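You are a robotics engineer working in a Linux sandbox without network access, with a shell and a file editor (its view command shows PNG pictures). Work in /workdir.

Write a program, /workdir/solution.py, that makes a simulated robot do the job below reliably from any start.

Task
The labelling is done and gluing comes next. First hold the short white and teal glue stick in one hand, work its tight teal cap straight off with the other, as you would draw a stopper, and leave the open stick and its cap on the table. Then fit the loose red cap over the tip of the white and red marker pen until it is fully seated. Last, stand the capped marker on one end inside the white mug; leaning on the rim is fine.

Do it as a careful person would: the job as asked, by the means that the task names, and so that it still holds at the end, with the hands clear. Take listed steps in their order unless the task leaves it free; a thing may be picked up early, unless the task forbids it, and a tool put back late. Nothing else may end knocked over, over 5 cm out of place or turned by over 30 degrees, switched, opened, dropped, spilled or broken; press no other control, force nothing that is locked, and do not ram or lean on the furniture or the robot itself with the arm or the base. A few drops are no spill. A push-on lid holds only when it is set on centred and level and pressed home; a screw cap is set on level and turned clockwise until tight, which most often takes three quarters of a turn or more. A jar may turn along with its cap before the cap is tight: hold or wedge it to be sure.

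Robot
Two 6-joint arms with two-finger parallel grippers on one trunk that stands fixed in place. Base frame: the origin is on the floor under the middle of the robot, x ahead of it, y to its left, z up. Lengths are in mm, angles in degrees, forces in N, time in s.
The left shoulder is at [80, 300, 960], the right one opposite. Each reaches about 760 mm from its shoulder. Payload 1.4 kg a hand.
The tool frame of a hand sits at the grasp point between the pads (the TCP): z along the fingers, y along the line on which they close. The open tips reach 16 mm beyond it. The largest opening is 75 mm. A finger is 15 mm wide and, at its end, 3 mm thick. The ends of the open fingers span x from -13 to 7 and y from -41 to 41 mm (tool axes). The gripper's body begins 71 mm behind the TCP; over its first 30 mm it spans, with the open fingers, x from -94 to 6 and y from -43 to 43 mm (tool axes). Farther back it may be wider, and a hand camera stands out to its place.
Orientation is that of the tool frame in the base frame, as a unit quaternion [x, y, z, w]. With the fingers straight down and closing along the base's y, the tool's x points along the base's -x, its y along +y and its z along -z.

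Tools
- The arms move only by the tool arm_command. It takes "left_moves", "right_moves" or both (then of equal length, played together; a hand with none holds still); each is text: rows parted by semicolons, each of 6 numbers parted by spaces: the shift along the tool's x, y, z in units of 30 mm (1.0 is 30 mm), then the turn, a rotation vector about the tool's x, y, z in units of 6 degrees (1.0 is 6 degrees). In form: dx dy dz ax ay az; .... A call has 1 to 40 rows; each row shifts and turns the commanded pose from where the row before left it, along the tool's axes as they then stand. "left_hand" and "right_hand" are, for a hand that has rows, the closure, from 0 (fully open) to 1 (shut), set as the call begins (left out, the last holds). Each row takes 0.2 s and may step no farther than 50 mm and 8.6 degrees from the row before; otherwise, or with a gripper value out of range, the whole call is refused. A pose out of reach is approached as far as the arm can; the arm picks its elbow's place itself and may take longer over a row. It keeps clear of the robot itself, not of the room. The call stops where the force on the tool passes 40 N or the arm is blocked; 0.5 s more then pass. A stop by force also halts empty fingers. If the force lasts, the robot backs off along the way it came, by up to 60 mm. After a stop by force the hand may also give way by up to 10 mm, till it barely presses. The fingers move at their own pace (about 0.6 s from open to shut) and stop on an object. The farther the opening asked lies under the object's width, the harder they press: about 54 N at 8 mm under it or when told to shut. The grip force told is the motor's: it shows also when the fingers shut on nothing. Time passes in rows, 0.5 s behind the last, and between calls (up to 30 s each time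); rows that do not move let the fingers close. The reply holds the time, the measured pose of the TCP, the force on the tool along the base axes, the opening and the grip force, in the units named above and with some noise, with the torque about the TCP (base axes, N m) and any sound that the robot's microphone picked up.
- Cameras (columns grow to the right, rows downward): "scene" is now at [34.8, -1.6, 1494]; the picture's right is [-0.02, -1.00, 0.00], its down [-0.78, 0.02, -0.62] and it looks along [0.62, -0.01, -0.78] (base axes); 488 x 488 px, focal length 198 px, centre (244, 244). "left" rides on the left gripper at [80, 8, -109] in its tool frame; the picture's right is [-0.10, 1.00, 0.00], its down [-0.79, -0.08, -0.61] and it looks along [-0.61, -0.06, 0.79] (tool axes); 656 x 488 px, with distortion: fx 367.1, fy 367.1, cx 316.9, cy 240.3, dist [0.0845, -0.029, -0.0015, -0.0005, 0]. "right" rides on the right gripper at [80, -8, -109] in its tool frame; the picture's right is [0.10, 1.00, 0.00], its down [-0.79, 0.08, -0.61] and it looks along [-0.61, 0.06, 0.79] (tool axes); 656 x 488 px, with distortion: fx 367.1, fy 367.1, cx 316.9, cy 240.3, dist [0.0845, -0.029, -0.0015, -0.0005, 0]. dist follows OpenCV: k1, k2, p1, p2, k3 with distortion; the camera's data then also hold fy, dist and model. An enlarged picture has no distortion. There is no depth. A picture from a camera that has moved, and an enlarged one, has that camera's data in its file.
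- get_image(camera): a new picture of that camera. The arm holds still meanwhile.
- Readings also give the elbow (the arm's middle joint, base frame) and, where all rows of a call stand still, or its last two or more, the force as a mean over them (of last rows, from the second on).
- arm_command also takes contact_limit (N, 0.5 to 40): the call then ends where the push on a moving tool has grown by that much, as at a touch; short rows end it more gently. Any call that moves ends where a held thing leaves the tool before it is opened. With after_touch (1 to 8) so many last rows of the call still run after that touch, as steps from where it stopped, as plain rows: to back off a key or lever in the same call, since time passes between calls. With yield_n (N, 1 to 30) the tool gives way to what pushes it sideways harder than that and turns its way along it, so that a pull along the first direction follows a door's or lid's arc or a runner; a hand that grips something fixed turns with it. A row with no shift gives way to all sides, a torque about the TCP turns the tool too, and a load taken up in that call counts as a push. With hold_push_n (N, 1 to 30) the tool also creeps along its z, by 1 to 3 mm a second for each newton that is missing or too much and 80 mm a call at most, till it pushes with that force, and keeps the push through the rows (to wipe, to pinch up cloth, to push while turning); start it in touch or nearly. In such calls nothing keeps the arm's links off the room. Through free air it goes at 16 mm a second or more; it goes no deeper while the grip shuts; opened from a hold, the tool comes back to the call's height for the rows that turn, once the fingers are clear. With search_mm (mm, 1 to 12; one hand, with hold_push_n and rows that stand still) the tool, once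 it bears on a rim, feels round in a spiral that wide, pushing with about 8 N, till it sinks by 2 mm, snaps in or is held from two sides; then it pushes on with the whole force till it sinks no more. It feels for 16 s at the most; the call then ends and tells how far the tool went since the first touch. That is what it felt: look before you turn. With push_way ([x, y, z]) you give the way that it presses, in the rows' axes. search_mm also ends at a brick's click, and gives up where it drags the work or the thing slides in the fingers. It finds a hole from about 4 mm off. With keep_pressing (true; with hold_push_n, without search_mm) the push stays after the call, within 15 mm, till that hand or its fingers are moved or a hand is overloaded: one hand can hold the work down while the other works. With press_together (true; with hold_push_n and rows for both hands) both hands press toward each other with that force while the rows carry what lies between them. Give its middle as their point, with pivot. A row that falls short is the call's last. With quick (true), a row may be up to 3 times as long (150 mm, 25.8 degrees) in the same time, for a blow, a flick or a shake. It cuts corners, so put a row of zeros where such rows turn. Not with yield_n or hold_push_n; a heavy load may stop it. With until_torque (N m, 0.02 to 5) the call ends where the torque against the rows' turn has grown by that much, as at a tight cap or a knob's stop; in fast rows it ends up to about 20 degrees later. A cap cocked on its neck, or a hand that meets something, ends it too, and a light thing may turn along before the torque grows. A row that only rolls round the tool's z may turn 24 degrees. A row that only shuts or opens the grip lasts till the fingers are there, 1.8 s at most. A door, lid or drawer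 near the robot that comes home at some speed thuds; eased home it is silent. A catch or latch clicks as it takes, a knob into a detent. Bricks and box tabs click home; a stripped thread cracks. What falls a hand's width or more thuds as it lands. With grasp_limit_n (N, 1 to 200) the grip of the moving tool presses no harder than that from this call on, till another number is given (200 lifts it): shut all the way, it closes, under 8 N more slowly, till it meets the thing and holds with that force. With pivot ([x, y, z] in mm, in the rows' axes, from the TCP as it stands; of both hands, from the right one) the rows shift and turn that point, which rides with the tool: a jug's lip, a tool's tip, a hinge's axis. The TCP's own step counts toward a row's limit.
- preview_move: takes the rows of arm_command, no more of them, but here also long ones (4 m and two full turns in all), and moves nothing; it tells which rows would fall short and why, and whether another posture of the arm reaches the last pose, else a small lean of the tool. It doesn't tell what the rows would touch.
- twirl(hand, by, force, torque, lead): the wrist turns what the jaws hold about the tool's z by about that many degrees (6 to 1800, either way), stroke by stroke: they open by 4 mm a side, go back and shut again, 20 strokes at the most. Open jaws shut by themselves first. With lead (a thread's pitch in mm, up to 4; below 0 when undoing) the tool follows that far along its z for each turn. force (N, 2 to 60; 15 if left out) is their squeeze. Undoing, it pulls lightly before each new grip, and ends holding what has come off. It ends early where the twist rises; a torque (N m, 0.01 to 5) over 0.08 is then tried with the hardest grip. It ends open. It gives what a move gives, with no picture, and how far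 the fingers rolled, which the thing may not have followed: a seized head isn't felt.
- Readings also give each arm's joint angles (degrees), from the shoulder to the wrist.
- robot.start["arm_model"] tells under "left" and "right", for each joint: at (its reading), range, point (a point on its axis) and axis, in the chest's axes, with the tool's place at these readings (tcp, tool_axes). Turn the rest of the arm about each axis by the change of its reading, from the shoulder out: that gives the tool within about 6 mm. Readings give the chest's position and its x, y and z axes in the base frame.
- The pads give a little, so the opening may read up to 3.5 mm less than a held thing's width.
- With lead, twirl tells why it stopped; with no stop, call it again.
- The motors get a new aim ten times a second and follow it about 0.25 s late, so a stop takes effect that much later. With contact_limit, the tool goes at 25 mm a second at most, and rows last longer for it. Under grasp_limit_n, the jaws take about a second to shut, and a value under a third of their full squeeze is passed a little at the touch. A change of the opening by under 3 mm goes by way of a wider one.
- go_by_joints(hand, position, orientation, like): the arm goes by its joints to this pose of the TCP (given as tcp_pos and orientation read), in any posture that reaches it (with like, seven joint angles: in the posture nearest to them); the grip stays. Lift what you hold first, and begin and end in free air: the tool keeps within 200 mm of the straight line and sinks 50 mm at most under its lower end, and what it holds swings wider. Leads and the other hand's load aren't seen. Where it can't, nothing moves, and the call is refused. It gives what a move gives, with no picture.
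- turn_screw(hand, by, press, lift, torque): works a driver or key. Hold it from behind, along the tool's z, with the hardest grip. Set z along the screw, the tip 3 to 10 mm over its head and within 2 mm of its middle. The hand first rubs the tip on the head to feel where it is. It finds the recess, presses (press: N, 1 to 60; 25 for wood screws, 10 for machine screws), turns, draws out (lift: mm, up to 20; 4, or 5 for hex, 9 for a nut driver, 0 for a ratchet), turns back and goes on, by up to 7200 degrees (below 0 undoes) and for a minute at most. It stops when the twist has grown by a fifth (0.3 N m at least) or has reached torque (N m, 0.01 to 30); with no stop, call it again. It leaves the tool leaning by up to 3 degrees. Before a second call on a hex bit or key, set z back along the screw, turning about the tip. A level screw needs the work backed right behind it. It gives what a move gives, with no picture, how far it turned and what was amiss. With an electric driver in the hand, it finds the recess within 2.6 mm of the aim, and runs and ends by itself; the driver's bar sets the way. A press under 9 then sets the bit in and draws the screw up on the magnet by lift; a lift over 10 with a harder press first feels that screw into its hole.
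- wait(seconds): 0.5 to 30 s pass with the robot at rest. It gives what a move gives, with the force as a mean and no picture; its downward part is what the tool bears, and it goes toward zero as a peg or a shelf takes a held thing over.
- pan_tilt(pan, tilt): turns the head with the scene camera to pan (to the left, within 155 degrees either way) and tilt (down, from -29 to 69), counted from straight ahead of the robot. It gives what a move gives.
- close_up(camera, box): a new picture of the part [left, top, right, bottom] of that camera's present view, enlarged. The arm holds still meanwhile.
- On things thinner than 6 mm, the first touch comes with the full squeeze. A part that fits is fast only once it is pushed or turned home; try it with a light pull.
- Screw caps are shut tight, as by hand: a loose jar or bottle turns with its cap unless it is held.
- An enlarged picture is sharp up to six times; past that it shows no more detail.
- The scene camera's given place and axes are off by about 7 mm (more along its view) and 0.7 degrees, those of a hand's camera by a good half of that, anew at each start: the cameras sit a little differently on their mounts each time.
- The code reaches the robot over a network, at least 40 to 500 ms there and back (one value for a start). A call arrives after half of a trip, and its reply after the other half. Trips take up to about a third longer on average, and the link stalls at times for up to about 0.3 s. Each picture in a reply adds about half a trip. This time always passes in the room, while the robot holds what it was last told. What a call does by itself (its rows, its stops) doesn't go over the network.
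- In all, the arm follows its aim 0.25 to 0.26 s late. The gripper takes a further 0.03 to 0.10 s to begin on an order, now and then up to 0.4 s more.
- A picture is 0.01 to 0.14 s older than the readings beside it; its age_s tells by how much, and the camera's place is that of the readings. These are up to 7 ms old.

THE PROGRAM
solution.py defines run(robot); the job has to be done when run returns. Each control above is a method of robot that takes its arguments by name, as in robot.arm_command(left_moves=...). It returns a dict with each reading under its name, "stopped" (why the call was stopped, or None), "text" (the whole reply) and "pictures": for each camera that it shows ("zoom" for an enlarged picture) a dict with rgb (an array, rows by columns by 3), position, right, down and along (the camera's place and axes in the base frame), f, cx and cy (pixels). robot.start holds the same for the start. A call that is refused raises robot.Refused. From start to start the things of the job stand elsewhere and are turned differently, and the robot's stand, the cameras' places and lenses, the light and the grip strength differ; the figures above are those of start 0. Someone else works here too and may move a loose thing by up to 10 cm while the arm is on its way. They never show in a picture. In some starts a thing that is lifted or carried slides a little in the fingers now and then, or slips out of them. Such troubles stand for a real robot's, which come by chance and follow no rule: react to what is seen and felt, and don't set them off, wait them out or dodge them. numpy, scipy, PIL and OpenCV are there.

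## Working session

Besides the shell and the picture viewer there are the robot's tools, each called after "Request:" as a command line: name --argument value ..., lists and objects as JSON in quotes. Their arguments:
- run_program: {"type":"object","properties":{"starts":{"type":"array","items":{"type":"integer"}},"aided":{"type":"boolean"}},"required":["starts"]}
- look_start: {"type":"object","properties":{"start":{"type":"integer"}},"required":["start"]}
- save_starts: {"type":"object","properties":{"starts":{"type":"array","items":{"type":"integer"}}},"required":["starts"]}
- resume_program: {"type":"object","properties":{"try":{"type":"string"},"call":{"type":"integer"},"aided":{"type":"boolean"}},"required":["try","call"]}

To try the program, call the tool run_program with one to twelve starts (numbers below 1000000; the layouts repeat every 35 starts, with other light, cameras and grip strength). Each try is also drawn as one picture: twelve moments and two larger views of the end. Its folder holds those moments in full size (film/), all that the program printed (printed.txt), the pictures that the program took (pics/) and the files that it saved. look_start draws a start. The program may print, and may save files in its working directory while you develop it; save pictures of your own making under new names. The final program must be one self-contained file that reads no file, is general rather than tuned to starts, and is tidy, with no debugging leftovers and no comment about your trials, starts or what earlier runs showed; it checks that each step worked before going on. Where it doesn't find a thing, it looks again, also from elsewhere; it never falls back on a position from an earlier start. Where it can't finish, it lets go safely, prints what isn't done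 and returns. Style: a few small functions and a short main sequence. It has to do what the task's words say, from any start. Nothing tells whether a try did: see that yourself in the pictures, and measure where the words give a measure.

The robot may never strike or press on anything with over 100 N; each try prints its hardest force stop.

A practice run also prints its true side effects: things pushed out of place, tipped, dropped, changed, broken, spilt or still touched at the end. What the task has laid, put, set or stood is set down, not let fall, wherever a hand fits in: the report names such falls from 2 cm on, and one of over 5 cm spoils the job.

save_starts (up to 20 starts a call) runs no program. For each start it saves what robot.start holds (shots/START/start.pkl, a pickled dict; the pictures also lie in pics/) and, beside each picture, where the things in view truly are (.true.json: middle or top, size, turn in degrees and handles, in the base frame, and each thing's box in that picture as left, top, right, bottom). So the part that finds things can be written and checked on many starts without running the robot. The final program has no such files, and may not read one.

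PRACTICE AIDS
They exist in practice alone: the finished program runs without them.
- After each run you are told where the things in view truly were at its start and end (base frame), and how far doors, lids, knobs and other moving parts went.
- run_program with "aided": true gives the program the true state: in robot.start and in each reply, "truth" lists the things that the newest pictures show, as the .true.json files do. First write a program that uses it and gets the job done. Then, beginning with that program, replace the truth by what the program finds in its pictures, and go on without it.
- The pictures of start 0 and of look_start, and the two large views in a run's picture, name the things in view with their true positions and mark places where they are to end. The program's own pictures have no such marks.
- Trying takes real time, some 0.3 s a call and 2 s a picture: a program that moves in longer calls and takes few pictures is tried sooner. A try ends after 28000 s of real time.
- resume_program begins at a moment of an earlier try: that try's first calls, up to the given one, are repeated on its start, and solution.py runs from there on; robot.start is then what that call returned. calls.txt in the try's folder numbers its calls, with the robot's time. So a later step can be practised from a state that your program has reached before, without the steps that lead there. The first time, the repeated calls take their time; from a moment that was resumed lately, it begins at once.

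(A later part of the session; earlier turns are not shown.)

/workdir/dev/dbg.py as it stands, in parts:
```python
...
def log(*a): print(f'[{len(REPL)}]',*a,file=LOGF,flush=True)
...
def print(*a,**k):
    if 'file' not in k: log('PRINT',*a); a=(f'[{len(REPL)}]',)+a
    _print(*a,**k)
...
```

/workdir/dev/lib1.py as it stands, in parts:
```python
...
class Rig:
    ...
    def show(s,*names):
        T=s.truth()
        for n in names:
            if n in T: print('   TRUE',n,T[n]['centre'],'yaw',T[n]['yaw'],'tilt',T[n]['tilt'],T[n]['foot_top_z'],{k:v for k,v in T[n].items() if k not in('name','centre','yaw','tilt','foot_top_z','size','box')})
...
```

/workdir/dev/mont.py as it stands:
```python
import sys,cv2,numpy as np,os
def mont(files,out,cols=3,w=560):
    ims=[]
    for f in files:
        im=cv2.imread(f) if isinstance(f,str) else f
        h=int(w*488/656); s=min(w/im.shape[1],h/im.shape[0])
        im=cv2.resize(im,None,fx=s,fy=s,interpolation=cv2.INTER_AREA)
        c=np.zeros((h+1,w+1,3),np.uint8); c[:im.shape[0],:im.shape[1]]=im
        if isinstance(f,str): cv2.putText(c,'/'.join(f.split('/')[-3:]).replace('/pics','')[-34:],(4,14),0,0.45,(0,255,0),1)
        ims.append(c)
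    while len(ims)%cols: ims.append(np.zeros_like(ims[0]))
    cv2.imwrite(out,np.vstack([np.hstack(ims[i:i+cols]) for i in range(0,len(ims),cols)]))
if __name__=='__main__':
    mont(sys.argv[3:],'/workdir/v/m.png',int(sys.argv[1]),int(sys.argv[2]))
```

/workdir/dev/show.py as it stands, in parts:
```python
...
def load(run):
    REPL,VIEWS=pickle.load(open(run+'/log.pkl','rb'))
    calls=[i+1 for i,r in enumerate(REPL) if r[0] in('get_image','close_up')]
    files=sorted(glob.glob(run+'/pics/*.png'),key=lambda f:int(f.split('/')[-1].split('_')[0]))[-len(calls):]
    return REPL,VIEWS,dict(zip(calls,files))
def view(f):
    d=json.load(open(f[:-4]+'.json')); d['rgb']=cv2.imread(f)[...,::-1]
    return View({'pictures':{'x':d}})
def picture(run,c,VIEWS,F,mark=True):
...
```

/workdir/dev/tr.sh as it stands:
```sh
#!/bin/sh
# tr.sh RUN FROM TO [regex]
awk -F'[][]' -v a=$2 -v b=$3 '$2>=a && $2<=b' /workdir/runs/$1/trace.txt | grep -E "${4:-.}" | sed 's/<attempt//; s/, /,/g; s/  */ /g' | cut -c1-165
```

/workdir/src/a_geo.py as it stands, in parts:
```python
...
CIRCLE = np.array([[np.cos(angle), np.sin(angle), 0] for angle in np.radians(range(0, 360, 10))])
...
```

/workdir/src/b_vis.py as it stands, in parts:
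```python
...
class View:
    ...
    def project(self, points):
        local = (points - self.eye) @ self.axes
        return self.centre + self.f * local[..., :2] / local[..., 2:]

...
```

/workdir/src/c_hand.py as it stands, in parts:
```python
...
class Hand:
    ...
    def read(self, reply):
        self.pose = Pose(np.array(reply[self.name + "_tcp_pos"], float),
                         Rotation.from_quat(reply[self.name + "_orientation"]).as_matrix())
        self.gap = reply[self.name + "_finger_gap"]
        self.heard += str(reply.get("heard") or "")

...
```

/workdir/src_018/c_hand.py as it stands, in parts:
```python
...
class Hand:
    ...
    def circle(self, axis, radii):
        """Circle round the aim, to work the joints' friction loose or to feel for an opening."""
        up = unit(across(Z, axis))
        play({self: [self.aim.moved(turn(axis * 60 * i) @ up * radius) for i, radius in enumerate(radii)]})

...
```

Request:
run_program --starts '[0,7,9,24]' --aided true

```text
start 0: the program ran to its end; ended at 448 s after 368 calls; force stops 0; side effects: none; picture: runs/021_start0/film.png
truly, at the start (base frame, mm): glue stick middle [430.0, -141.0, 760.0], turned 0.0 degrees; marker pen middle [431.0, 3.0, 758.0], turned 0.0 degrees; mug middle [667.0, -6.0, 797.0], turned -126.0 degrees; rechargeable cell middle [579.0, 310.0, 760.0], turned -90.0 degrees; rechargeable cell middle [613.0, 310.0, 760.0], turned 90.0 degrees; left robot wheel middle [570.0, -594.0, 779.0], turned to -0.0 degrees (shut 0.0, open 360.0); cell tray middle [630.0, 310.0, 755.0], turned -90.0 degrees; glue stick cap middle [430.0, -174.0, 760.0], turned 0.0 degrees; rechargeable cell middle [647.0, 310.0, 760.0], turned -90.0 degrees;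 wheeled robot middle [590.0, -647.0, 814.0], turned -140.0 degrees
truly, at the end (base frame, mm): glue stick middle [362.0, 80.0, 760.0], turned 1.0 degrees; marker pen middle [699.0, 167.0, 759.0], turned 161.0 degrees; mug middle [667.0, -6.0, 797.0], turned -126.0 degrees; rechargeable cell middle [579.0, 310.0, 760.0], turned -90.0 degrees; rechargeable cell middle [613.0, 310.0, 760.0], turned 90.0 degrees; glue stick cap middle [422.0, -161.0, 760.0], turned 1.0 degrees; cell tray middle [630.0, 310.0, 755.0], turned -90.0 degrees; obstacle block middle [610.0, -202.0, 795.0], turned 0.0 degrees; rechargeable cell middle [647.0, 310.0, 760.0], turned -90.0 degrees; wire offcut middle [671.0, 400.0, 751.0], turned -70.0 degrees; scale middle [655.0, 515.0, 759.0], turned -90.0 degrees; rechargeable cell middle [681.0, 310.0, 760.0], turned 90.0 degrees; wheeled robot middle [590.0, -647.0, 814.0], turned -140.0 degrees; wire offcut middle [731.0, 406.0, 751.0], turned -20.0 degrees; cell tester bay spring contact middle [792.0, 314.0, 773.0], slid to -0.0 (shut 0.0, open 4.0); blue usb stick middle [748.0, -186.0, 754.0], turned -174.0 degrees
truly, parts that move: left robot wheel turns from 0 (shut) to 360 (open) degrees: -0 at the start, -0 to -0 on the way, -0 at the end; scale tare button slides from 0 (shut) to 2 (open) mm: -0 at the start, -0 to -0 on the way, -0 at the end; cell tester bay spring contact slides from 0 (shut) to 4 (open) mm: -0 at the start, -0 to -0 on the way, -0 at the end; test button slides from 0 (shut) to 2 (open) mm: -0 at the start, -0 to -0 on the way, -0 at the end
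[158] Trouble: the marker is not where it was
[246] Trouble: the marker's tip is not in sight
[259] Trouble: the marker's tip is not in sight
[272] Trouble: the marker's tip is not in sight
[333] Trouble: the capped marker slipped out of the left hand
[335] Trouble: the capped marker slipped out of the left hand
[336] Trouble: the capped marker slipped out of the left hand
[338] Trouble: the capped marker slipped out of the left hand
[339] Trouble: the capped marker slipped out of the left hand
[341] Trouble: the capped marker slipped out of the left hand
[342] Trouble: the capped marker slipped out of the left hand
[344] Trouble: the capped marker slipped out of the left hand
[345] Trouble: the capped marker slipped out of the left hand
[347] Trouble: the capped marker slipped out of the left hand
[348] Trouble: the capped marker slipped out of the left hand
[350] Trouble: the capped marker slipped out of the left hand
[351] Trouble: the capped marker slipped out of the left hand
[353] Trouble: the capped marker slipped out of the left hand
[354] Trouble: the capped marker slipped out of the left hand
[356] Trouble: the capped marker slipped out of the left hand
[357] Trouble: the capped marker slipped out of the left hand
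[359] Trouble: the capped marker slipped out of the left hand
[360] Trouble: the capped marker slipped out of the left hand
[362] Trouble: the capped marker slipped out of the left hand
[363] Trouble: the capped marker slipped out of the left hand
[365] Trouble: the capped marker slipped out of the left hand
[366] Trouble: the capped marker slipped out of the left hand
[368] Trouble: the capped marker slipped out of the left hand
[368] Not done: stand the marker in the mug

start 7: the program ran to its end; ended at 1377 s after 1153 calls; force stops 0; side effects: marker/cap on the floor; picture: runs/021_start7/film.png
truly, at the start (base frame, mm): glue stick middle [530.0, -91.0, 760.0], turned 0.0 degrees; marker pen middle [531.0, 53.0, 758.0], turned 0.0 degrees; mug middle [748.0, -15.0, 797.0], turned -103.0 degrees; glue stick cap middle [530.0, -124.0, 760.0], turned 0.0 degrees; rechargeable cell middle [679.0, 360.0, 760.0], turned -90.0 degrees; rechargeable cell middle [713.0, 360.0, 760.0], turned 90.0 degrees; marker pen cap middle [610.0, 40.0, 771.0], turned -90.0 degrees; obstacle block middle [710.0, -152.0, 795.0], turned 0.0 degrees; cell tray middle [730.0, 360.0, 755.0], turned -90.0 degrees; rechargeable cell middle [747.0, 360.0, 760.0], turned -90.0 degrees; left robot wheel middle [671.0, -544.0, 779.0], turned to -0.0 degrees (shut 0.0, open 360.0); rechargeable cell middle [781.0, 360.0, 760.0], turned 90.0 degrees; wheeled robot middle [690.0, -597.0, 814.0], turned -140.0 degrees
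truly, at the end (base frame, mm): glue stick middle [444.0, 62.0, 761.0], turned 180.0 degrees; marker pen middle [525.0, 120.0, 758.0], turned -1.0 degrees; mug middle [748.0, -15.0, 797.0], turned -103.0 degrees; glue stick cap middle [549.0, -109.0, 760.0], turned -4.0 degrees; rechargeable cell middle [679.0, 360.0, 760.0], turned -90.0 degrees; scale tare button middle [669.0, 510.0, 769.0], slid to -0.0 (shut 0.0, open 2.0); rechargeable cell middle [713.0, 360.0, 760.0], turned 90.0 degrees; cell tray middle [730.0, 360.0, 755.0], turned -90.0 degrees; rechargeable cell middle [747.0, 360.0, 760.0], turned -90.0 degrees; obstacle block middle [710.0, -152.0, 795.0], turned 0.0 degrees; rechargeable cell middle [781.0, 360.0, 760.0], turned 90.0 degrees; scale middle [755.0, 565.0, 759.0], turned -90.0 degrees
truly, parts that move: left robot wheel turns from 0 (shut) to 360 (open) degrees: -0 at the start, -0 to -0 on the way, -0 at the end; scale tare button slides from 0 (shut) to 2 (open) mm: -0 at the start, -0 to -0 on the way, -0 at the end; robot power switch slides from 0 (shut) to 7 (open) mm: 7 at the start, 7 to 7 on the way, 7 at the end; right robot wheel turns from 0 (shut) to 360 (open) degrees: -0 at the start, -0 to -0 on the way, -0 at the end; test button slides from 0 (shut) to 2 (open) mm: -0 at the start, -0 to -0 on the way, -0 at the end; cell tester bay spring contact slides from 0 (shut) to 4 (open) mm: -0 at the start, -0 to -0 on the way, -0 at the end
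[30] Trouble: the right hand does not get at the glue stick
[626] Trouble: the cap does not go over the marker's neck
[630] Trouble: a hand did not get to where it was sent
[634] Trouble: a hand did not get to where it was sent
[638] Trouble: a hand did not get to where it was sent
[1091] Trouble: the cap does not go over the marker's neck
[1095] Trouble: a hand did not get to where it was sent
[1099] Trouble: a hand did not get to where it was sent
[1153] Not done: cap the marker; stand the marker in the mug

start 9: the program ran to its end; ended at 399 s after 335 calls; force stops 0; side effects: none; picture: runs/021_start9/film.png
truly, at the start (base frame, mm): glue stick middle [480.0, 9.0, 760.0], turned 0.0 degrees; marker pen middle [481.0, 153.0, 758.0], turned 0.0 degrees; mug middle [697.0, 148.0, 797.0], turned 89.0 degrees; glue stick cap middle [480.0, -24.0, 760.0], turned 0.0 degrees; wheeled robot middle [640.0, -497.0, 814.0], turned -140.0 degrees; obstacle block middle [660.0, -52.0, 795.0], turned 0.0 degrees; marker pen cap middle [560.0, 140.0, 771.0], turned -90.0 degrees
truly, at the end (base frame, mm): glue stick middle [399.0, 82.0, 761.0], turned 1.0 degrees; marker pen middle [701.0, 126.0, 830.0], turned -95.0 degrees; mug middle [697.0, 148.0, 797.0], turned 89.0 degrees; left robot wheel middle [621.0, -444.0, 779.0], turned to -0.0 degrees (shut 0.0, open 360.0); wheeled robot middle [640.0, -497.0, 814.0], turned -140.0 degrees; rechargeable cell middle [629.0, 460.0, 760.0], turned -90.0 degrees; rechargeable cell middle [663.0, 460.0, 760.0], turned 90.0 degrees; cell tray middle [680.0, 460.0, 755.0], turned -90.0 degrees; rechargeable cell middle [697.0, 460.0, 760.0], turned -90.0 degrees; rechargeable cell middle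 [731.0, 460.0, 760.0], turned 90.0 degrees; glue stick cap middle [481.0, -60.0, 760.0], turned 1.0 degrees; marker pen cap middle [701.0, 126.0, 778.0], turned -165.0 degrees; scale middle [705.0, 665.0, 759.0], turned -90.0 degrees; obstacle block middle [660.0, -52.0, 795.0], turned 0.0 degrees
truly, parts that move: scale tare button slides from 0 (shut) to 2 (open) mm: -0 at the start, -0 to -0 on the way, -0 at the end; left robot wheel turns from 0 (shut) to 360 (open) degrees: -0 at the start, -0 to -0 on the way, -0 at the end; cell tester bay spring contact slides from 0 (shut) to 4 (open) mm: -0 at the start, -0 to -0 on the way, -0 at the end; robot power switch slides from 0 (shut) to 7 (open) mm: 7 at the start, 7 to 7 on the way, 7 at the end; right robot wheel turns from 0 (shut) to 360 (open) degrees: -0 at the start, -0 to -0 on the way, -0 at the end; test button slides from 0 (shut) to 2 (open) mm: -0 at the start, -0 to -0 on the way, -0 at the end; right charger bay spring contact slides from 0 (shut) to 4 (open) mm: -0 at the start, -0 to -0 on the way, -0 at the end
[335] Done.

start 24: the program ran to its end; ended at 677 s after 421 calls; force stops 0; side effects: glue stick was pushed out of place; picture: runs/021_start24/film.png
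truly, at the start (base frame, mm): glue stick middle [380.0, -41.0, 760.0], turned 0.0 degrees; marker pen middle [381.0, 103.0, 758.0], turned 0.0 degrees; mug middle [729.0, 100.0, 797.0], turned -25.0 degrees; rechargeable cell middle [529.0, 410.0, 760.0], turned -90.0 degrees; marker pen cap middle [460.0, 90.0, 771.0], turned -90.0 degrees; cell tray middle [580.0, 410.0, 755.0], turned -90.0 degrees; left robot wheel middle [521.0, -494.0, 779.0], turned to -0.0 degrees (shut 0.0, open 360.0); glue stick cap middle [380.0, -74.0, 760.0], turned 0.0 degrees; obstacle block middle [560.0, -102.0, 795.0], turned 0.0 degrees; rechargeable cell middle [631.0, 410.0, 760.0], turned 90.0 degrees; wheeled robot middle [540.0, -547.0, 814.0], turned -140.0 degrees; scale tare button middle [519.0, 560.0, 769.0], slid to -0.0 (shut 0.0, open 2.0); blue usb stick middle [699.0, -86.0, 754.0], turned -174.0 degrees; scale middle [605.0, 615.0, 759.0], turned -90.0 degrees; cell tester middle [768.0, 395.0, 764.0], turned -84.0 degrees; red usb stick middle [759.0, -81.0, 754.0], turned -174.0 degrees
truly, at the end (base frame, mm): glue stick middle [385.0, -74.0, 761.0], turned -44.0 degrees; marker pen middle [405.0, 121.0, 759.0], turned 5.0 degrees; mug middle [708.0, 102.0, 797.0], turned -33.0 degrees; marker pen cap middle [410.0, 69.0, 759.0], turned 5.0 degrees; left robot wheel middle [521.0, -494.0, 779.0], turned to -0.0 degrees (shut 0.0, open 360.0); wheeled robot middle [540.0, -547.0, 814.0], turned -140.0 degrees; glue stick cap middle [445.0, -119.0, 760.0], turned 0.0 degrees; obstacle block middle [560.0, -102.0, 795.0], turned 0.0 degrees; cell tray middle [580.0, 410.0, 755.0], turned -90.0 degrees; blue usb stick middle [699.0, -86.0, 754.0], turned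 -174.0 degrees; trackpad middle [794.0, -546.0, 762.0], slid to -0.0 (shut 0.0, open 1.0); red usb stick middle [759.0, -81.0, 754.0], turned -174.0 degrees; cell tester middle [768.0, 395.0, 764.0], turned -84.0 degrees
truly, parts that move: left robot wheel turns from 0 (shut) to 360 (open) degrees: -0 at the start, -0 to -0 on the way, -0 at the end; scale tare button slides from 0 (shut) to 2 (open) mm: -0 at the start, -0 to -0 on the way, -0 at the end; test button slides from 0 (shut) to 2 (open) mm: -0 at the start, -0 to -0 on the way, -0 at the end; cell tester bay spring contact slides from 0 (shut) to 4 (open) mm: -0 at the start, -0 to -0 on the way, -0 at the end; trackpad slides from 0 (shut) to 1 (open) mm: -0 at the start, -0 to -0 on the way, -0 at the end; servo arm turns from -95 (shut) to 95 (open) degrees: 0 at the start, 0 to 0 on the way, 0 at the end
[270] Trouble: the marker did not go down into the mug
[296] Trouble: the marker did not go down into the mug
[319] Trouble: the marker did not go down into the mug
[343] Trouble: the marker did not go down into the mug
[368] Trouble: the marker did not go down into the mug
[397] Trouble: the marker did not go down into the mug
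[421] Not done: stand the marker in the mug
```

```bash
cd /workdir && export PYTHONPATH=$PYTHONPATH:dev; dev/tr.sh 021_start0 236 247 'LOAD|MISFIT|TRUE|MEET'; dev/tr.sh 021_start0 322 333 | cut -c1-140;  echo; dev/tr.sh 021_start24 246 270 | cut -c1-130; python dev/show.py runs/021_start0 245 246 -2 runs/021_start24 270 296
```

```text
[240] LOAD left marker [-24.12 -0.09 -5.39] [ 0.85 -0. 0.52] gap 15.6 held mid [472.05 23.52 862.88]
[242] LOAD right red cap [-15.53 0.92 -2.3 ] [ 0.58 -0.01 0.82] gap 16.0 held mid [ 469.33 -161.07 856.68]
[246] MISFIT off [-9.51 -0.2 13.74] spin [-2.04 -0.01 -1.41] gap -18.6
[246] TRUE marker pen [464.0,-30.0,869.0] yaw 128.0 tilt 88 [858.0,879.0] @ 246
[246] TRUE marker pen cap [475.0,-168.0,870.0] yaw -180.0 tilt 90 [858.0,882.0] @ 246
[323] MISFIT off [0. 0. 0.] spin [ 0. -0. 0.] gap -18.6
[323] TRUE marker pen [486.0,-12.0,868.0] yaw 129.0 tilt 89 [858.0,878.0] @ 323
[323] TRUE marker pen cap [485.0,-64.0,869.0] yaw 178.0 tilt 89 [857.0,881.0] @ 323
[326] mv r press_cap_on<cap_marker<works at [485.4,-118.0,901.4] lead [3.8,-1.3,9.5] [0.3,-1.0,-0.2] F [0.3,1.6,-2.1] gap 44.9 marg 21
[327] mv l travel<park<survey at [483.7,30.3,886.9] lead [0.0,-2.6,8.1] [-0.4,-0.3,-0.1] F [-0.7,0.1,-3.0] gap 15.6 marg 14
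[327] mv r travel<park<survey at [485.5,-118.0,901.5] lead [3.7,-1.3,9.4] [0.2,-1.0,-0.1] F [-0.4,1.6,-1.4] gap 44.9 marg 21
[328] mv l travel<park<survey at [441.0,389.6,921.8] lead [-1.0,0.4,-1.8] [0.1,0.6,0.0] F [-5.5,-5.4,-0.9] gap 15.6 marg 39
[328] mv r travel<park<survey at [438.4,-388.1,916.6] lead [1.6,-1.9,3.4] [-0.8,-0.7,-0.4] F [4.8,-1.8,-0.5] gap 44.9 marg 39
[329] MUG_RIM [674. 0.2 845. ]
[329] TRUE marker pen cap [447.0,298.0,908.0] yaw -165.0 tilt 94 [896.0,920.0] @ 329
[329] TRUE mug [667.0,-6.0,797.0] yaw -126.0 tilt 0 [750.0,845.0] @ 329
[331] fit capped marker share 0.89 OK end [443.63 414.41 916.63] axis [0.044,-0.995,-0.089]
[331] LOAD left capped marker [-24.58 -0.09 -4.8 ] [ 0.86 -0. 0.51] gap 15.6 held mid [446.74 344.56 910.36]
[332] mv l stand_in_mug<works at [441.8,389.7,984.8] lead [-1.8,0.3,8.4] [0.7,-0.4,0.1] F [0.8,0.5,-1.6] gap 15.6 marg 23
[333] EXTRA {'stopped': 'stopped in row 13 (left hand): the held thing left the tool; the commanded pose is now the measured one','heard': '
[333] mv l stand_in_mug<works at [549.8,194.7,999.8] lead [101.6,-183.3,8.4] [32.9,-34.0,-33.9] F [3.0,-0.6,0.9] gap 0.0 marg 35
[333] PRINT Trouble: the capped marker slipped out of the left hand

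[247] mv r press_cap_on<cap_marker<works at [433.8,-152.9,891.2] lead [0.8,-0.7,-2.6] [-0.4,0.3,0.4] F [-3.6,1.3,0.7] gap 45.3 mar
[248] mv l travel<park<survey at [402.4,3.0,888.3] lead [1.0,-2.1,6.7] [-0.9,-0.5,-0.2] F [0.9,0.6,-5.1] gap 15.6 marg 8
[248] mv r travel<park<survey at [433.2,-153.0,893.4] lead [1.4,-0.6,1.6] [-0.5,-0.5,0.3] F [-1.5,1.2,0.4] gap 45.3 marg 17
[249] mv l travel<park<survey at [439.3,387.7,924.4] lead [0.7,2.3,-4.4] [-0.2,0.2,0.1] F [-5.7,-5.5,-1.7] gap 15.6 marg 39
[249] mv r travel<park<survey at [439.2,-388.7,916.5] lead [0.8,-1.3,3.5] [-0.9,-0.6,0.1] F [3.5,-2.0,-0.3] gap 45.3 marg 39
[250] MUG_RIM [722.2 114.2 845. ]
[250] TRUE marker pen cap [450.0,295.0,907.0] yaw -112.0 tilt 95 [897.0,917.0] @ 250
[250] TRUE mug [729.0,100.0,797.0] yaw -25.0 tilt 0 [750.0,845.0] @ 250
[252] fit capped marker share 0.85 OK end [442.82 415.14 918.69] axis [0.036,-0.996,-0.084]
[252] LOAD left capped marker [-27. -0.29 -5.13] [0.86 0. 0.5 ] gap 15.6 held mid [445.33 345.24 912.8 ]
[253] mv l stand_in_mug<works at [440.0,387.5,985.6] lead [0.0,2.5,5.2] [0.5,-0.7,0.1] F [-0.7,-0.8,-1.8] gap 15.6 marg 24
[254] mv l stand_in_mug<works at [694.9,124.6,1005.3] lead [2.6,-3.2,0.5] [0.3,-0.8,-0.3] F [-3.8,2.1,-0.8] gap 15.6 marg 35
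[256] fit capped marker share 0.61 OK end [ 704.72 124.82 1032.37] axis [0.022,-0.043,-0.999]
[256] LOAD left capped marker [-28.49 2.56 -3.33] [ 0.89 -0.03 0.46] gap 15.6 held mid [706.28 121.78 962.26]
[257] MUG_RIM [722.1 113.4 845. ]
[257] TRUE marker pen cap [708.0,118.0,909.0] yaw -172.0 tilt 176 [887.0,931.0] @ 257
[257] TRUE mug [729.0,100.0,797.0] yaw -25.0 tilt 0 [750.0,845.0] @ 257
[257] fit capped marker share 0.59 OK end [ 697.16 127.7 1038.31] axis [0.077,-0.047,-0.996]
[258] mv l nudge<settle<stand_in_mug at [689.2,113.9,988.9] lead [-0.4,-1.3,10.3] [-0.2,-1.5,0.2] F [6.6,-1.9,0.7] gap 15.6 marg 4
[259] mv l nudge<settle<stand_in_mug at [687.0,115.1,996.8] lead [-1.3,-0.7,12.2] [-0.6,-1.4,0.3] F [5.6,-0.8,0.7] gap 15.6 marg 4
[260] mv l nudge<settle<stand_in_mug at [686.5,115.2,999.3] lead [-1.6,-0.1,11.6] [-0.4,-1.2,0.2] F [7.5,-1.4,-0.7] gap 15.6 marg 
[262] fit capped marker share 0.62 OK end [ 696.86 114.65 1026.29] axis [0.02,-0.037,-0.999]
[262] LOAD left capped marker [-28.84 1.9 -2.54] [ 0.89 -0.02 0.46] gap 15.6 held mid [698.23 112.07 956.15]
[263] MUG_RIM [722.1 113.4 845. ]
[263] TRUE marker pen cap [699.0,108.0,902.0] yaw -172.0 tilt 176 [880.0,924.0] @ 263
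[263] TRUE mug [729.0,100.0,797.0] yaw -25.0 tilt 0 [750.0,845.0] @ 263
[263] fit capped marker share 0.59 OK end [ 688.13 117.81 1031.85] axis [0.079,-0.05,-0.996]
[264] mv l lower<stand_in_mug<works at [685.9,115.5,996.0] lead [-0.7,-0.5,10.9] [-0.5,-1.5,0.2] F [4.4,-1.4,0.5] gap 15.6 marg 47
[265] mv l lower<stand_in_mug<works at [685.8,115.1,993.0] lead [-0.3,-0.2,9.9] [-0.5,-1.6,0.2] F [6.8,-1.1,1.4] gap 15.6 marg 48
[266] mv l lower<stand_in_mug<works at [686.1,115.2,991.8] lead [-0.2,-0.4,7.1] [-0.4,-1.3,0.2] F [3.9,0.5,0.7] gap 15.6 marg 49
[267] mv l lower<stand_in_mug<works at [686.2,115.0,988.4] lead [0.0,-0.3,6.6] [-0.4,-1.2,0.2] F [4.6,-1.7,1.8] gap 15.6 marg 50
[268] mv l lower<stand_in_mug<works at [686.6,115.0,987.8] lead [-0.0,-0.4,3.2] [-0.3,-1.1,0.1] F [4.5,-2.5,1.2] gap 15.6 marg 51
[269] mv l lower<stand_in_mug<works at [686.2,115.1,987.7] lead [-0.2,-0.3,10.2] [-0.4,-1.2,0.2] F [4.9,-0.6,0.3] gap 15.6 marg 49
[270] MUG_RIM [722.1 113.4 845. ]
[270] TRUE marker pen cap [699.0,108.0,890.0] yaw -172.0 tilt 176 [868.0,912.0] @ 270
[270] TRUE mug [729.0,100.0,797.0] yaw -25.0 tilt 0 [750.0,845.0] @ 270
[270] PRINT Trouble: the marker did not go down into the mug
```

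View /workdir/v/m.png

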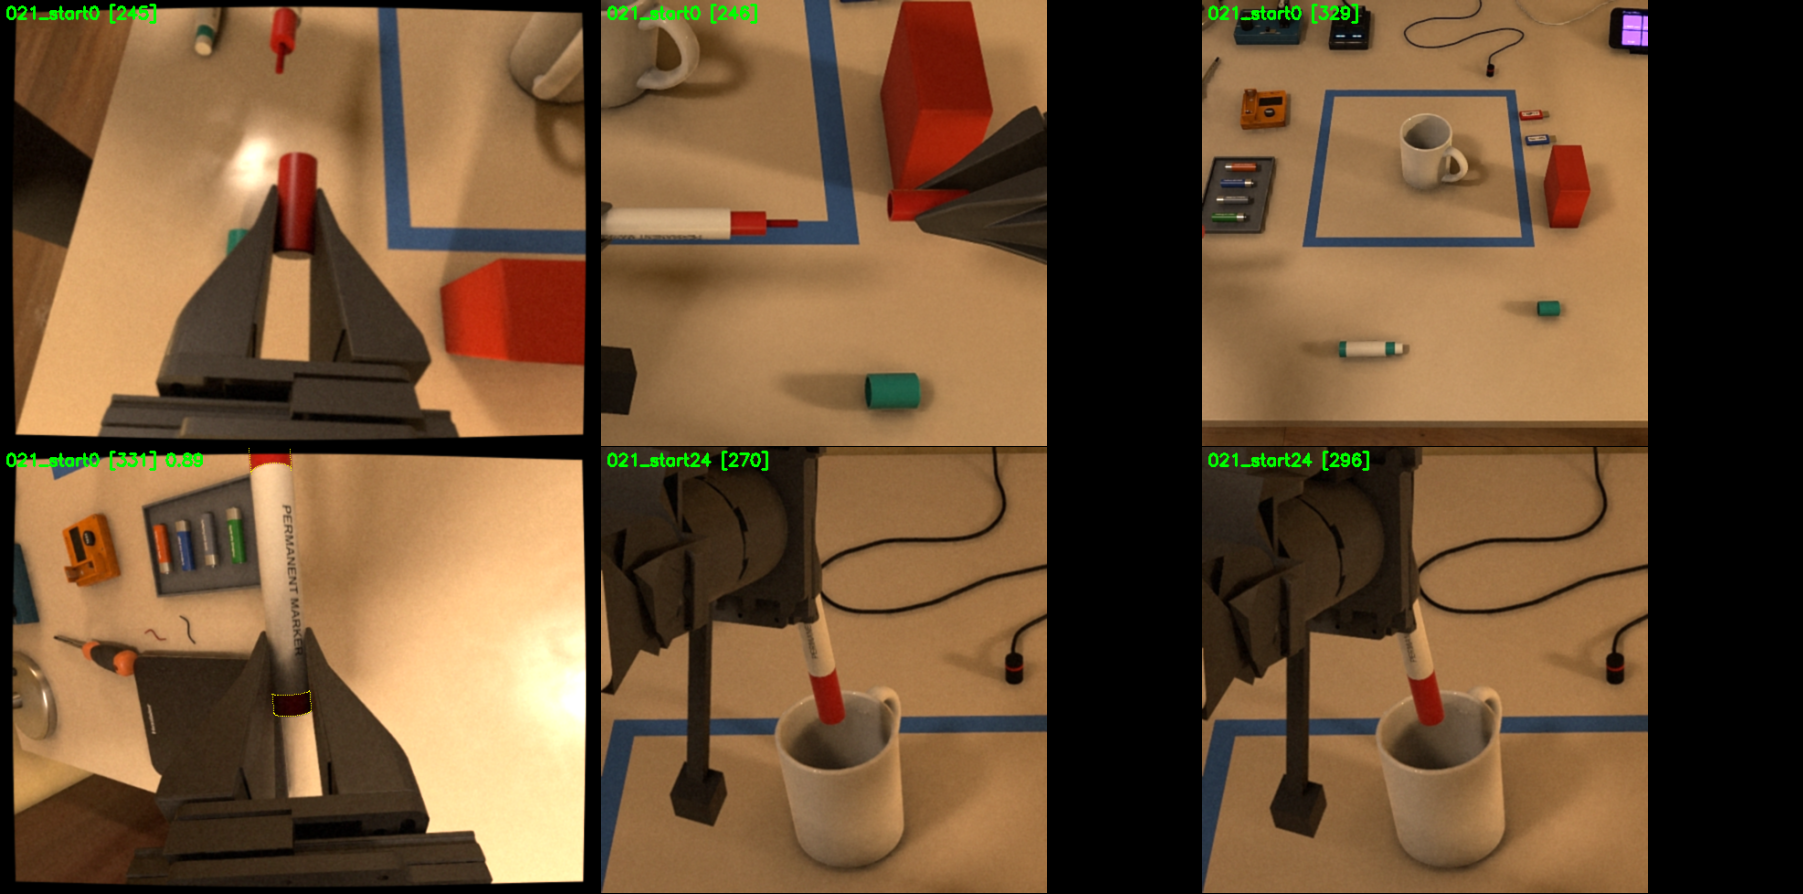

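```bash
cd /workdir && export PYTHONPATH=$PYTHONPATH:dev && cat > dev/m1.py <<'E'
import sys; A=sys.argv[1:]; sys.argv=sys.argv[:1]; __name__='x'
exec(open('dev/show.py').read())
import re
ims=[]
for a in A:
    if not a.isdigit(): run='runs/'+a; REPL,VIEWS,F=load(run); continue
    c=int(a); im=picture(run,c,VIEWS,F); v=view(F[c])
    for l in open(run+'/trace.txt'):
        if l.startswith(f'[{c}]') and 'MUG_RIM [' in l:
            r=np.array([float(x) for x in l.split('RIM [')[1].split(']')[0].split()])
            for x,y in v.project(r+CIRCLE*40.2): cv2.circle(im,(int(x),int(y)),1,(255,255,0),-1)
    ims.append(im)
mont(ims,'v/m.png',min(len(ims),4),450)
E
python dev/m1.py 021_start24 250 263 319 397; dev/tr.sh 021_start24 271 400 'MUG_RIM|TRUE|PRINT' | grep -B2 PRINT | cut -c1-90; dev/tr.sh 021_start24 10 16 'fit'; echo; dev/tr.sh 021_start7 12 30 | cut -c1-140
```

```text
[296] TRUE marker pen cap [698.0,109.0,890.0] yaw -172.0 tilt 174 [868.0,912.0] @ 296
[296] TRUE mug [729.0,100.0,797.0] yaw -25.0 tilt 0 [750.0,845.0] @ 296
[296] PRINT Trouble: the marker did not go down into the mug
--
[319] TRUE marker pen cap [700.0,109.0,897.0] yaw -172.0 tilt 174 [875.0,919.0] @ 319
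[319] TRUE mug [729.0,100.0,797.0] yaw -25.0 tilt 0 [750.0,845.0] @ 319
[319] PRINT Trouble: the marker did not go down into the mug
--
[343] TRUE marker pen cap [701.0,109.0,898.0] yaw -172.0 tilt 174 [876.0,920.0] @ 343
[343] TRUE mug [729.0,100.0,797.0] yaw -25.0 tilt 0 [750.0,845.0] @ 343
[343] PRINT Trouble: the marker did not go down into the mug
--
[368] TRUE marker pen cap [698.0,109.0,895.0] yaw -171.0 tilt 175 [874.0,917.0] @ 368
[368] TRUE mug [729.0,100.0,797.0] yaw -25.0 tilt 0 [750.0,845.0] @ 368
[368] PRINT Trouble: the marker did not go down into the mug
--
[397] TRUE marker pen cap [701.0,108.0,876.0] yaw -171.0 tilt 174 [854.0,898.0] @ 397
[397] TRUE mug [729.0,100.0,797.0] yaw -25.0 tilt 0 [750.0,845.0] @ 397
[397] PRINT Trouble: the marker did not go down into the mug
[14] fit glue stick share 0.95 OK end [386.85 -86.94 761.3 ] axis [-0.005,1.0,-0.005]
[15] fit glue stick share 0.98 OK end [383.9 -87.28 766.95] axis [-0.004,1.0,-0.013]

[13] mv l travel<park<survey at [440.0,391.0,916.9] lead [0.0,-1.0,3.1] [-0.0,-0.5,0.3] F [1.3,2.3,-1.0] gap 45.0 marg 39
[13] mv r travel<park<survey at [440.1,-389.0,916.0] lead [-0.1,-1.0,4.0] [0.3,-0.7,-0.4] F [4.2,-2.3,0.1] gap 45.0 marg 39
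[14] MUG_RIM [761.2 6.2 845. ]
[14] TRUE marker pen cap [610.0,40.0,771.0] yaw -90.0 tilt 0 [750.0,792.0] @ 14
[14] TRUE mug [748.0,-15.0,797.0] yaw -103.0 tilt 0 [750.0,845.0] @ 14
[14] fit glue stick share 0.98 OK end [ 537.29 -133.89 759.26] axis [0.006,1.0,0.001]
[15] fit glue stick share 0.98 OK end [ 536.52 -134.37 759.82] axis [0.012,1.0,-0.007]
[16] mv r travel<take<fetch at [537.6,-123.7,898.6] lead [-1.0,0.4,-3.6] [0.1,0.7,0.0] F [-5.8,0.0,-0.5] gap 45.0 marg 19
[17] mv r travel<take<fetch at [538.3,-123.2,848.4] lead [-1.7,-0.1,-7.2] [0.1,0.8,-0.0] F [1.7,-0.4,2.8] gap 45.0 marg 19
[19] fit glue stick share 0.96 OK end [ 535.63 -128.93 765.84] axis [-0.068,0.998,0.012]
[20] mv r nudge<settle<close_in at [532.5,-120.0,799.2] lead [0.7,1.9,-3.9] [0.2,-0.2,0.7] F [-4.6,-0.9,1.2] gap 45.0 marg 24
[21] mv r nudge<settle<close_in at [535.4,-118.5,801.7] lead [0.2,2.4,-3.1] [0.3,0.0,0.5] F [-9.4,-1.8,1.2] gap 45.0 marg 25
[23] fit glue stick share 0.96 OK end [ 529.32 -128.97 763.38] axis [-0.069,0.997,0.029]
[24] mv r nudge<settle<close_in at [532.4,-117.1,774.2] lead [-3.7,1.2,-7.2] [0.6,0.7,0.2] F [0.5,-1.0,2.1] gap 45.0 marg 25
[25] mv r nudge<settle<close_in at [532.1,-117.1,773.9] lead [-7.2,0.1,-10.9] [-0.4,1.4,0.2] F [1.8,-1.0,2.7] gap 45.0 marg 25
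[26] mv r nudge<settle<close_in at [531.6,-117.2,773.5] lead [-10.3,-0.8,-14.2] [-1.7,2.1,0.3] F [5.1,-1.1,3.1] gap 45.0 marg 25
[28] fit glue stick share 0.90 OK end [ 525.67 -128.92 761.34] axis [-0.064,0.997,0.04]
[29] mv r nudge<settle<close_in at [530.6,-117.2,773.0] lead [-15.9,-1.9,-19.0] [-2.8,3.5,0.2] F [6.7,-1.5,3.7] gap 45.0 marg 24
[30] mv r nudge<settle<close_in at [529.8,-116.8,773.0] lead [-20.7,-3.3,-23.7] [-3.9,4.7,0.4] F [9.9,-1.5,2.6] gap 45.1 marg 24
[30] PRINT Trouble: the right hand does not get at the glue stick
```

View /workdir/v/m.png

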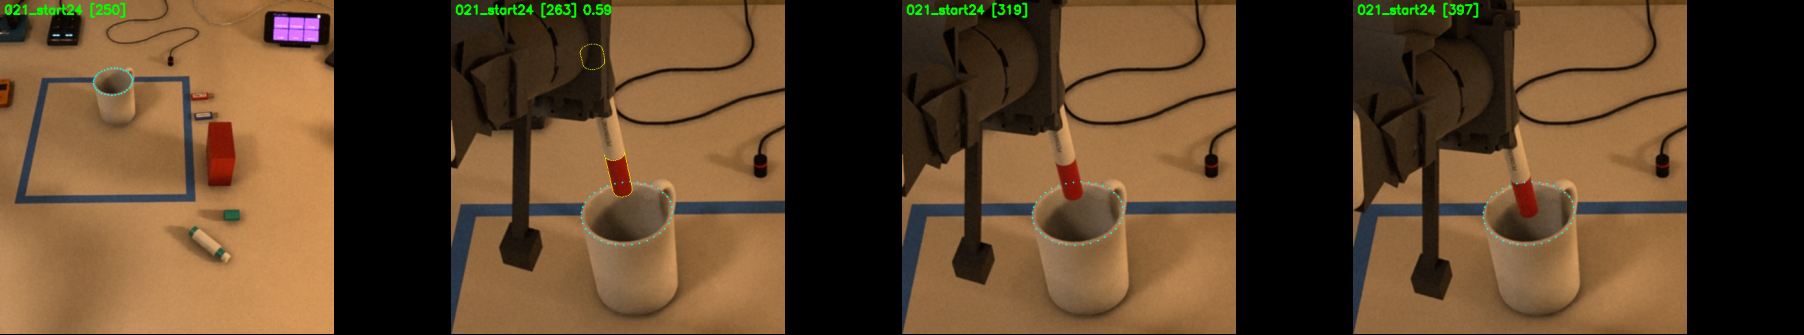

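```bash
cd /workdir && export PYTHONPATH=$PYTHONPATH:dev && dev/tr.sh 021_start7 31 420 'LOAD|MISFIT|MEET|STEER' | cut -c1-105 | awk '!(/LOAD/ && $4 ~ /glue|open/ && NR>2)' | head -42; python - <<'E'
import re,glob,numpy as np
for f in sorted(glob.glob('runs/01[78]_*/trace.txt')+glob.glob('runs/021_*/trace.txt')):
    L=[];cur=[]
    for l in open(f):
        if ' lower<' in l:
            n=[float(x) for x in re.findall(r'-?\d+\.\d+',l)]; cur.append(-n[5])
        elif cur: L.append(cur[:-1]); cur=[]
    print(f[5:16],[(len(c),round(max([c[i]-min(c[max(0,i-3):i+1]) for i in range(len(c)-2)] or [0]),1)) for c in L])
E
```

```text
[60] LOAD right glue stick [-11.99 0.08 3.5 ] [ 0.85 -0.02 0.53] gap 20.0 held mid [531.25 -82.91 763.11]
[63] LOAD right glue stick [-11.01 -0.12 1.34] [ 0.83 -0.01 0.55] gap 20.0 held mid [511.62 -89.32 794.76
[63] MEETING_POSES [array([511.82,-81.59,866.99]),array([504.66,-27. ,863.71])]
[162] LOAD left red cap [-12.25 -0.12 -4.11] [ 0.56 -0.01 0.83] gap 15.9 held mid [614.87 33.88 769.09]
[165] LOAD left red cap [-13.9 -1.54 -1.47] [0.55 0.04 0.83] gap 15.9 held mid [614.58 34.06 809.09]
[170] LOAD left red cap [ -9.33 -0.03 -11.72] [ 0.55 -0.01 0.84] gap 15.9 held mid [440.89 385.68 917.19]
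[174] LOAD left red cap [-11.73 0.32 -4.87] [ 0.52 -0.04 0.85] gap 15.9 held mid [ 406.25 -127.36 806.56]
[209] LOAD right red cap [-21.56 1.9 5.85] [ 0.57 -0.02 0.82] gap 16.2 held mid [417.03 -96.67 779.93]
[212] LOAD right red cap [-21.31 -0.7 4.43] [0.59 0.04 0.81] gap 16.2 held mid [418.02 -98.45 837.07]
[234] LOAD left marker [-26.99 -3.7 -5.73] [0.85 0.03 0.52] gap 15.9 held mid [538.09 50.35 758.67]
[237] LOAD left marker [-26.72 -2.95 -5.95] [0.85 0.02 0.53] gap 15.7 held mid [529.71 50.41 799.48]
[237] MEETING_POSES [array([ 513.38,-101.07, 879.57]),array([501.35, 23.08,863.35])]
[242] LOAD left marker [-27.5 -0.02 -4.86] [ 0.86 -0. 0.51] gap 15.7 held mid [510.52 44.21 865.2 ]
[244] LOAD right red cap [-22.16 1.59 5.74] [ 0.59 -0. 0.81] gap 16.2 held mid [ 511.45 -142.46 861.5 ]
[248] MISFIT off [-12.87 -0.6 0.2 ] spin [11.69 0.54 0.25] gap 70.9
[263] STEER [-19.21 45.61 9.86] calls 15 left [-18.04 21.59 28.62] lead [5.38 7.18 3.19] L [501.3,26.8,87
[266] MISFIT off [-22.31 -8.34 31.22] spin [-1.83 0.92 -6.55] gap 46.9
[281] STEER [-23.6 15.11 34.64] calls 15 left [ 0.83 -0.36 1.96] lead [19.74 3.63 -9.88] L [501.6,26.4,87
[284] MISFIT off [ 5.81 2.45 -11.73] spin [ 2.02 1.11 -5.85] gap 32.4
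[288] STEER [ 6.21 11.6 -10.06] calls 4 left [-0.23 0.26 -0.17] lead [ 18.84 6.98 -11.77] L [501.8,26.0,8
[291] MISFIT off [-3.34 -0.43 -0.35] spin [-0.14 1.17 -6.7 ] gap 20.9
[306] STEER [-4.43 18.95 3.1 ] calls 15 left [-0.67 -0.23 -1.83] lead [17.4 4.24 -8.91] L [501.9,25.9,871
[309] MISFIT off [-1.06 0.73 -5. ] spin [-0.83 1.2 -7.46] gap -0.1
[320] STEER [ 0.9 -0.34 -5.18] calls 11 left [-0.23 0.26 -0.57] lead [ 16.52 5.24 -15.73] L [502.6,26.4,8
[323] MISFIT off [-1.53 -0.22 -0.01] spin [ 0.22 1.04 -5.68] gap 0.4
[327] MISFIT off [ 1.47 -0.86 5.12] spin [ 1.44 -0.5 2.98] gap -0.1
[331] STEER [ 3.46 -1.93 4.92] calls 4 left [ 0.14 -0.61 -0.11] lead [ 12.64 11.03 -12.21] L [507.9,34.0,
[334] MISFIT off [ 3.73 1.21 -2.76] spin [-2.07 0.83 -6.47] gap 0.4
[349] STEER [ 5.64 0.62 -2.85] calls 15 left [-1.11 0.23 -2.43] lead [ 1.04 1.85 -8.48] L [507.4,33.8,868
[352] MISFIT off [-2.41 -0.19 -1.76] spin [ 1.98 1.42 -7.6 ] gap -1.6
[367] STEER [-0.19 -2.72 -2.21] calls 15 left [-0.59 0.8 0.15] lead [-2.21 0.16 -2.46] L [507.1,32.7,868.
[370] MISFIT off [-3.08 -0.65 0.67] spin [-1.81 1.01 -7.41] gap -1.1
[374] STEER [-0.95 -2.7 0.36] calls 4 left [-0.05 0.02 -0.69] lead [-1.22 -2.13 -1.45] L [506.4,31.5,869.
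[377] MISFIT off [-3.32 -0.59 0.43] spin [ 0.1 1. -6.32] gap -1.6
[383] STEER [-1.1 -3.12 0.02] calls 6 left [-0.1 0.01 0.59] lead [ 2.96 -4.13 4.34] L [505.8,30.6,869.3]
[386] MISFIT off [-3.41 -0.75 1.6 ] spin [ 2.71 1.3 -5.83] gap 1.4
[401] STEER [-1.68 -0.36 1.68] calls 15 left [ 3.09 -2.17 3.31] lead [0. 0. 0.] L [505.0,29.6,869.4]
[404] MISFIT off [-2.72 -1.19 3.84] spin [-4.96 1.05 -8.55] gap -0.6
[410] STEER [-0.75 -2.77 3.65] calls 6 left [-0.24 -0.22 -0.17] lead [ 17.33 2.99 -13.55] L [504.3,26.9,8
[413] MISFIT off [-3.65 -0.67 2.19] spin [ 2.59 0.87 -5.06] gap -0.6
017_start0/ [(8, 0.5), (11, 0.9)]
017_start24 [(9, 2.1), (8, 0.6)]
017_start9/ [(10, 1.3), (10, 1.7), (9, 0.7)]
018_start0/ [(9, 1.0), (11, 1.2)]
018_start16 [(9, 0.9), (10, 0.8), (28, 2.0)]
018_start24 [(9, 3.3), (9, 0.8)]
018_start31 [(8, 0.5), (9, 0.5)]
018_start7/ [(10, 0.7), (8, 0.8), (10, 1.8)]
018_start9/ [(10, 0.9), (9, 0.7), (8, 1.5)]
021_start0/ [(9, 0.1), (11, 0.7), (10, 1.1)]
021_start24 [(7, 1.9), (9, 0.8), (5, 3.8), (5, 1.7), (3, 0.0), (4, 4.5), (4, 0.5), (8, 3.3), (8, 1.8)]
021_start7/ [(10, 1.0), (8, 1.0), (10, 1.0), (11, 1.3), (14, 0.6)]
021_start9/ [(10, 0.9), (10, 0.7), (8, 2.6), (35, 4.9)]
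```

```bash
cd /workdir && export PYTHONPATH=$PYTHONPATH:dev && dev/tr.sh 021_start7 190 212 | grep -v "TRUE\|MUG" | cut -c1-130; dev/tr.sh 021_start7 238 256 'mv r|EXTRA' | cut -c1-165|head -6; python - <<'E'
import pickle,numpy as np
np.set_printoptions(precision=1,suppress=True)
for s in (0,7,9,24):
    S=pickle.load(open(f'runs/021_start{s}/states.pkl','rb')); print(s,[np.array(S[-1][h]['mount'][0]) for h in('left','right')])
R,_=pickle.load(open('runs/021_start7/log.pkl','rb'))
for c in (245,263,306): print(R[c-1][2]['right_joint angles'],{k:v for k,v in R[c-1][2].items() if 'reach' in k or 'joints' in k})
for c in (192,196,200,204,209,212):
    print(c,[(t['centre'],t['tilt']) for t in R[c-1][2].get('truth',[]) if t['name']=='marker pen cap'])
E
python dev/show.py runs/021_start7 10 28 60 212 247 248 runs/021_start9 10 runs/021_start0 242
```

```text
[190] mv l travel<park<survey at [439.1,391.3,919.8] lead [0.9,-1.3,0.2] [-0.4,0.1,0.1] F [-2.7,-1.0,0.0] gap 44.9 marg 39
[190] mv r travel<park<survey at [440.6,-390.5,916.5] lead [-0.6,0.5,3.5] [0.2,-1.0,0.4] F [0.6,-0.4,1.2] gap 44.9 marg 39
[191] fit red cap share 1.00 OK end [ 410.1 -116.95 791.31] axis [0.011,0.004,-1.0]
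[192] fit red cap share 0.99 OK end [ 408.21 -116.99 794.29] axis [0.005,0.01,-1.0]
[193] mv r travel<take<fetch at [408.9,-115.3,898.8] lead [-0.7,-1.7,-3.8] [-0.8,-0.1,0.4] F [-0.9,-1.1,1.1] gap 44.9 marg 46
[194] mv r travel<take<fetch at [410.3,-114.5,863.3] lead [-2.1,-2.5,-5.0] [-0.8,0.1,0.4] F [0.5,-0.2,2.9] gap 44.9 marg 42
[196] fit red cap share 0.99 OK end [ 408.37 -108.88 808.12] axis [0.139,0.032,-0.99]
[197] mv r nudge<settle<close_in at [410.1,-108.8,826.7] lead [-2.2,-2.2,-4.5] [-0.4,0.3,0.2] F [-0.6,-0.1,1.3] gap 44.9 marg 39
[199] fit red cap share 0.99 OK end [ 403.08 -108.51 807.5 ] axis [0.162,0.047,-0.986]
[200] mv r nudge<settle<close_in at [406.1,-109.5,797.3] lead [-3.4,-0.8,-5.0] [0.1,0.3,-0.0] F [-0.1,-0.6,2.8] gap 44.9 marg 36
[201] mv r nudge<settle<close_in at [405.3,-108.4,796.6] lead [-3.9,-0.5,-5.0] [-0.1,0.4,-0.0] F [0.0,-0.3,1.7] gap 44.9 marg 36
[203] fit red cap share 0.91 OK end [ 398.86 -108.07 806.89] axis [0.195,0.066,-0.979]
[204] mv r nudge<settle<close_in at [397.7,-107.7,792.6] lead [-0.6,-0.3,-1.3] [0.0,-0.2,-0.3] F [3.1,0.1,-1.5] gap 44.9 marg 35
[205] mv r nudge<settle<close_in at [398.2,-108.4,792.6] lead [2.2,0.6,2.2] [0.2,-0.6,-0.4] F [-1.1,-1.8,-0.5] gap 44.9 marg 35
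[209] fit red cap share 0.53 OK end [416.97 -96.37 800.93] axis [0.003,-0.015,-1.0]
[209] LOAD right red cap [-21.56 1.9 5.85] [ 0.57 -0.02 0.82] gap 16.2 held mid [417.03 -96.67 779.93]
[210] mv r take<fetch<cap_marker at [400.7,-107.7,849.6] lead [-0.3,-0.1,5.2] [0.1,-0.9,0.1] F [0.3,-0.3,-2.5] gap 16.2 marg 40
[212] fit red cap share 0.73 OK end [419. -99.03 858.04] axis [-0.047,0.028,-0.999]
[212] LOAD right red cap [-21.31 -0.7 4.43] [0.59 0.04 0.81] gap 16.2 held mid [418.02 -98.45 837.07]
[238] mv r travel<cap_marker<works at [440.1,-388.9,921.0] lead [-0.1,-1.1,-1.0] [0.7,0.1,-0.2] F [-2.0,2.7,0.3] gap 16.2 marg 39
[239] mv r travel<cap_marker<works at [512.6,-155.0,896.1] lead [0.8,-1.1,-1.1] [0.5,0.9,-0.1] F [-7.3,1.6,-0.2] gap 16.2 marg 13
[240] mv r travel<cap_marker<works at [513.8,-155.0,883.1] lead [-0.4,-1.1,-3.5] [0.5,0.3,-0.1] F [1.1,-1.2,0.2] gap 16.2 marg 15
[249] EXTRA {'right hand out of reach,approached as far as the arm can': 'row 3 (row 3: joint 4 at its end (1 is at the shoulder); short by 6.0 mm and 5.0 degrees)'}
[250] EXTRA {'right hand out of reach,approached as far as the arm can': 'row 1 (row 1: joint 4 at its end (1 is at the shoulder); short by 2.0 mm and 4.0 degrees)'}
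[251] EXTRA {'right hand out of reach,approached as far as the arm can': 'row 1 (row 1: joint 4 at its end (1 is at the shoulder); short by 2.0 mm and 4.0 degrees)'}
0 [array([  80.2,    9.3, -109.1]), array([  81.2,  -10.2, -107.3])]
7 [array([  76.4,    7.8, -109.5]), array([  81.7,   -5.2, -101.9])]
9 [array([  77.6,    7.3, -103.9]), array([ 73.2,  -8.9, -98.6])]
24 [array([  79.4,   11.1, -110.8]), array([  81. ,   -7.5, -113.3])]
[-1.8, 59.7, 0.0, 61.9, 72.7, 36.9, 83.0] {"left joints allow a turn about the tool's z of": [220.0, -10.0]}
[0.1, 74.1, 0.0, 49.2, 77.1, 27.7, 73.2] {"right joints allow a turn about the tool's z of": [40.0, 0.0]}
[5.8, 65.7, 0.0, 59.3, 70.4, 26.7, 80.9] {"right joints allow a turn about the tool's z of": [30.0, -70.0]}
192 [([405.0, -121.0, 771.0], 0)]
196 [([405.0, -121.0, 771.0], 0)]
200 [([405.0, -121.0, 771.0], 0)]
204 [([405.0, -121.0, 771.0], 0)]
209 [([405.0, -120.0, 772.0], 2)]
212 [([406.0, -119.0, 827.0], 2)]Traceback (most recent call last):
  File "/workdir/dev/show.py", line 26, in <module>
    for c in ([int(a)] if int(a)>0 else list(F)[int(a):]): ims.append(picture(run,c,VIEWS,F))
                                                                      ~~~~~~~^^^^^^^^^^^^^^^
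  File "/workdir/dev/show.py", line 14, in picture
    v=view(F[c]); im=np.clip(v.rgb[...,::-1]*1.4,0,255).astype(np.uint8).copy(); txt=f"{run.split('/')[-1]} [{c}]"
           ~^^^
KeyError: 10
```

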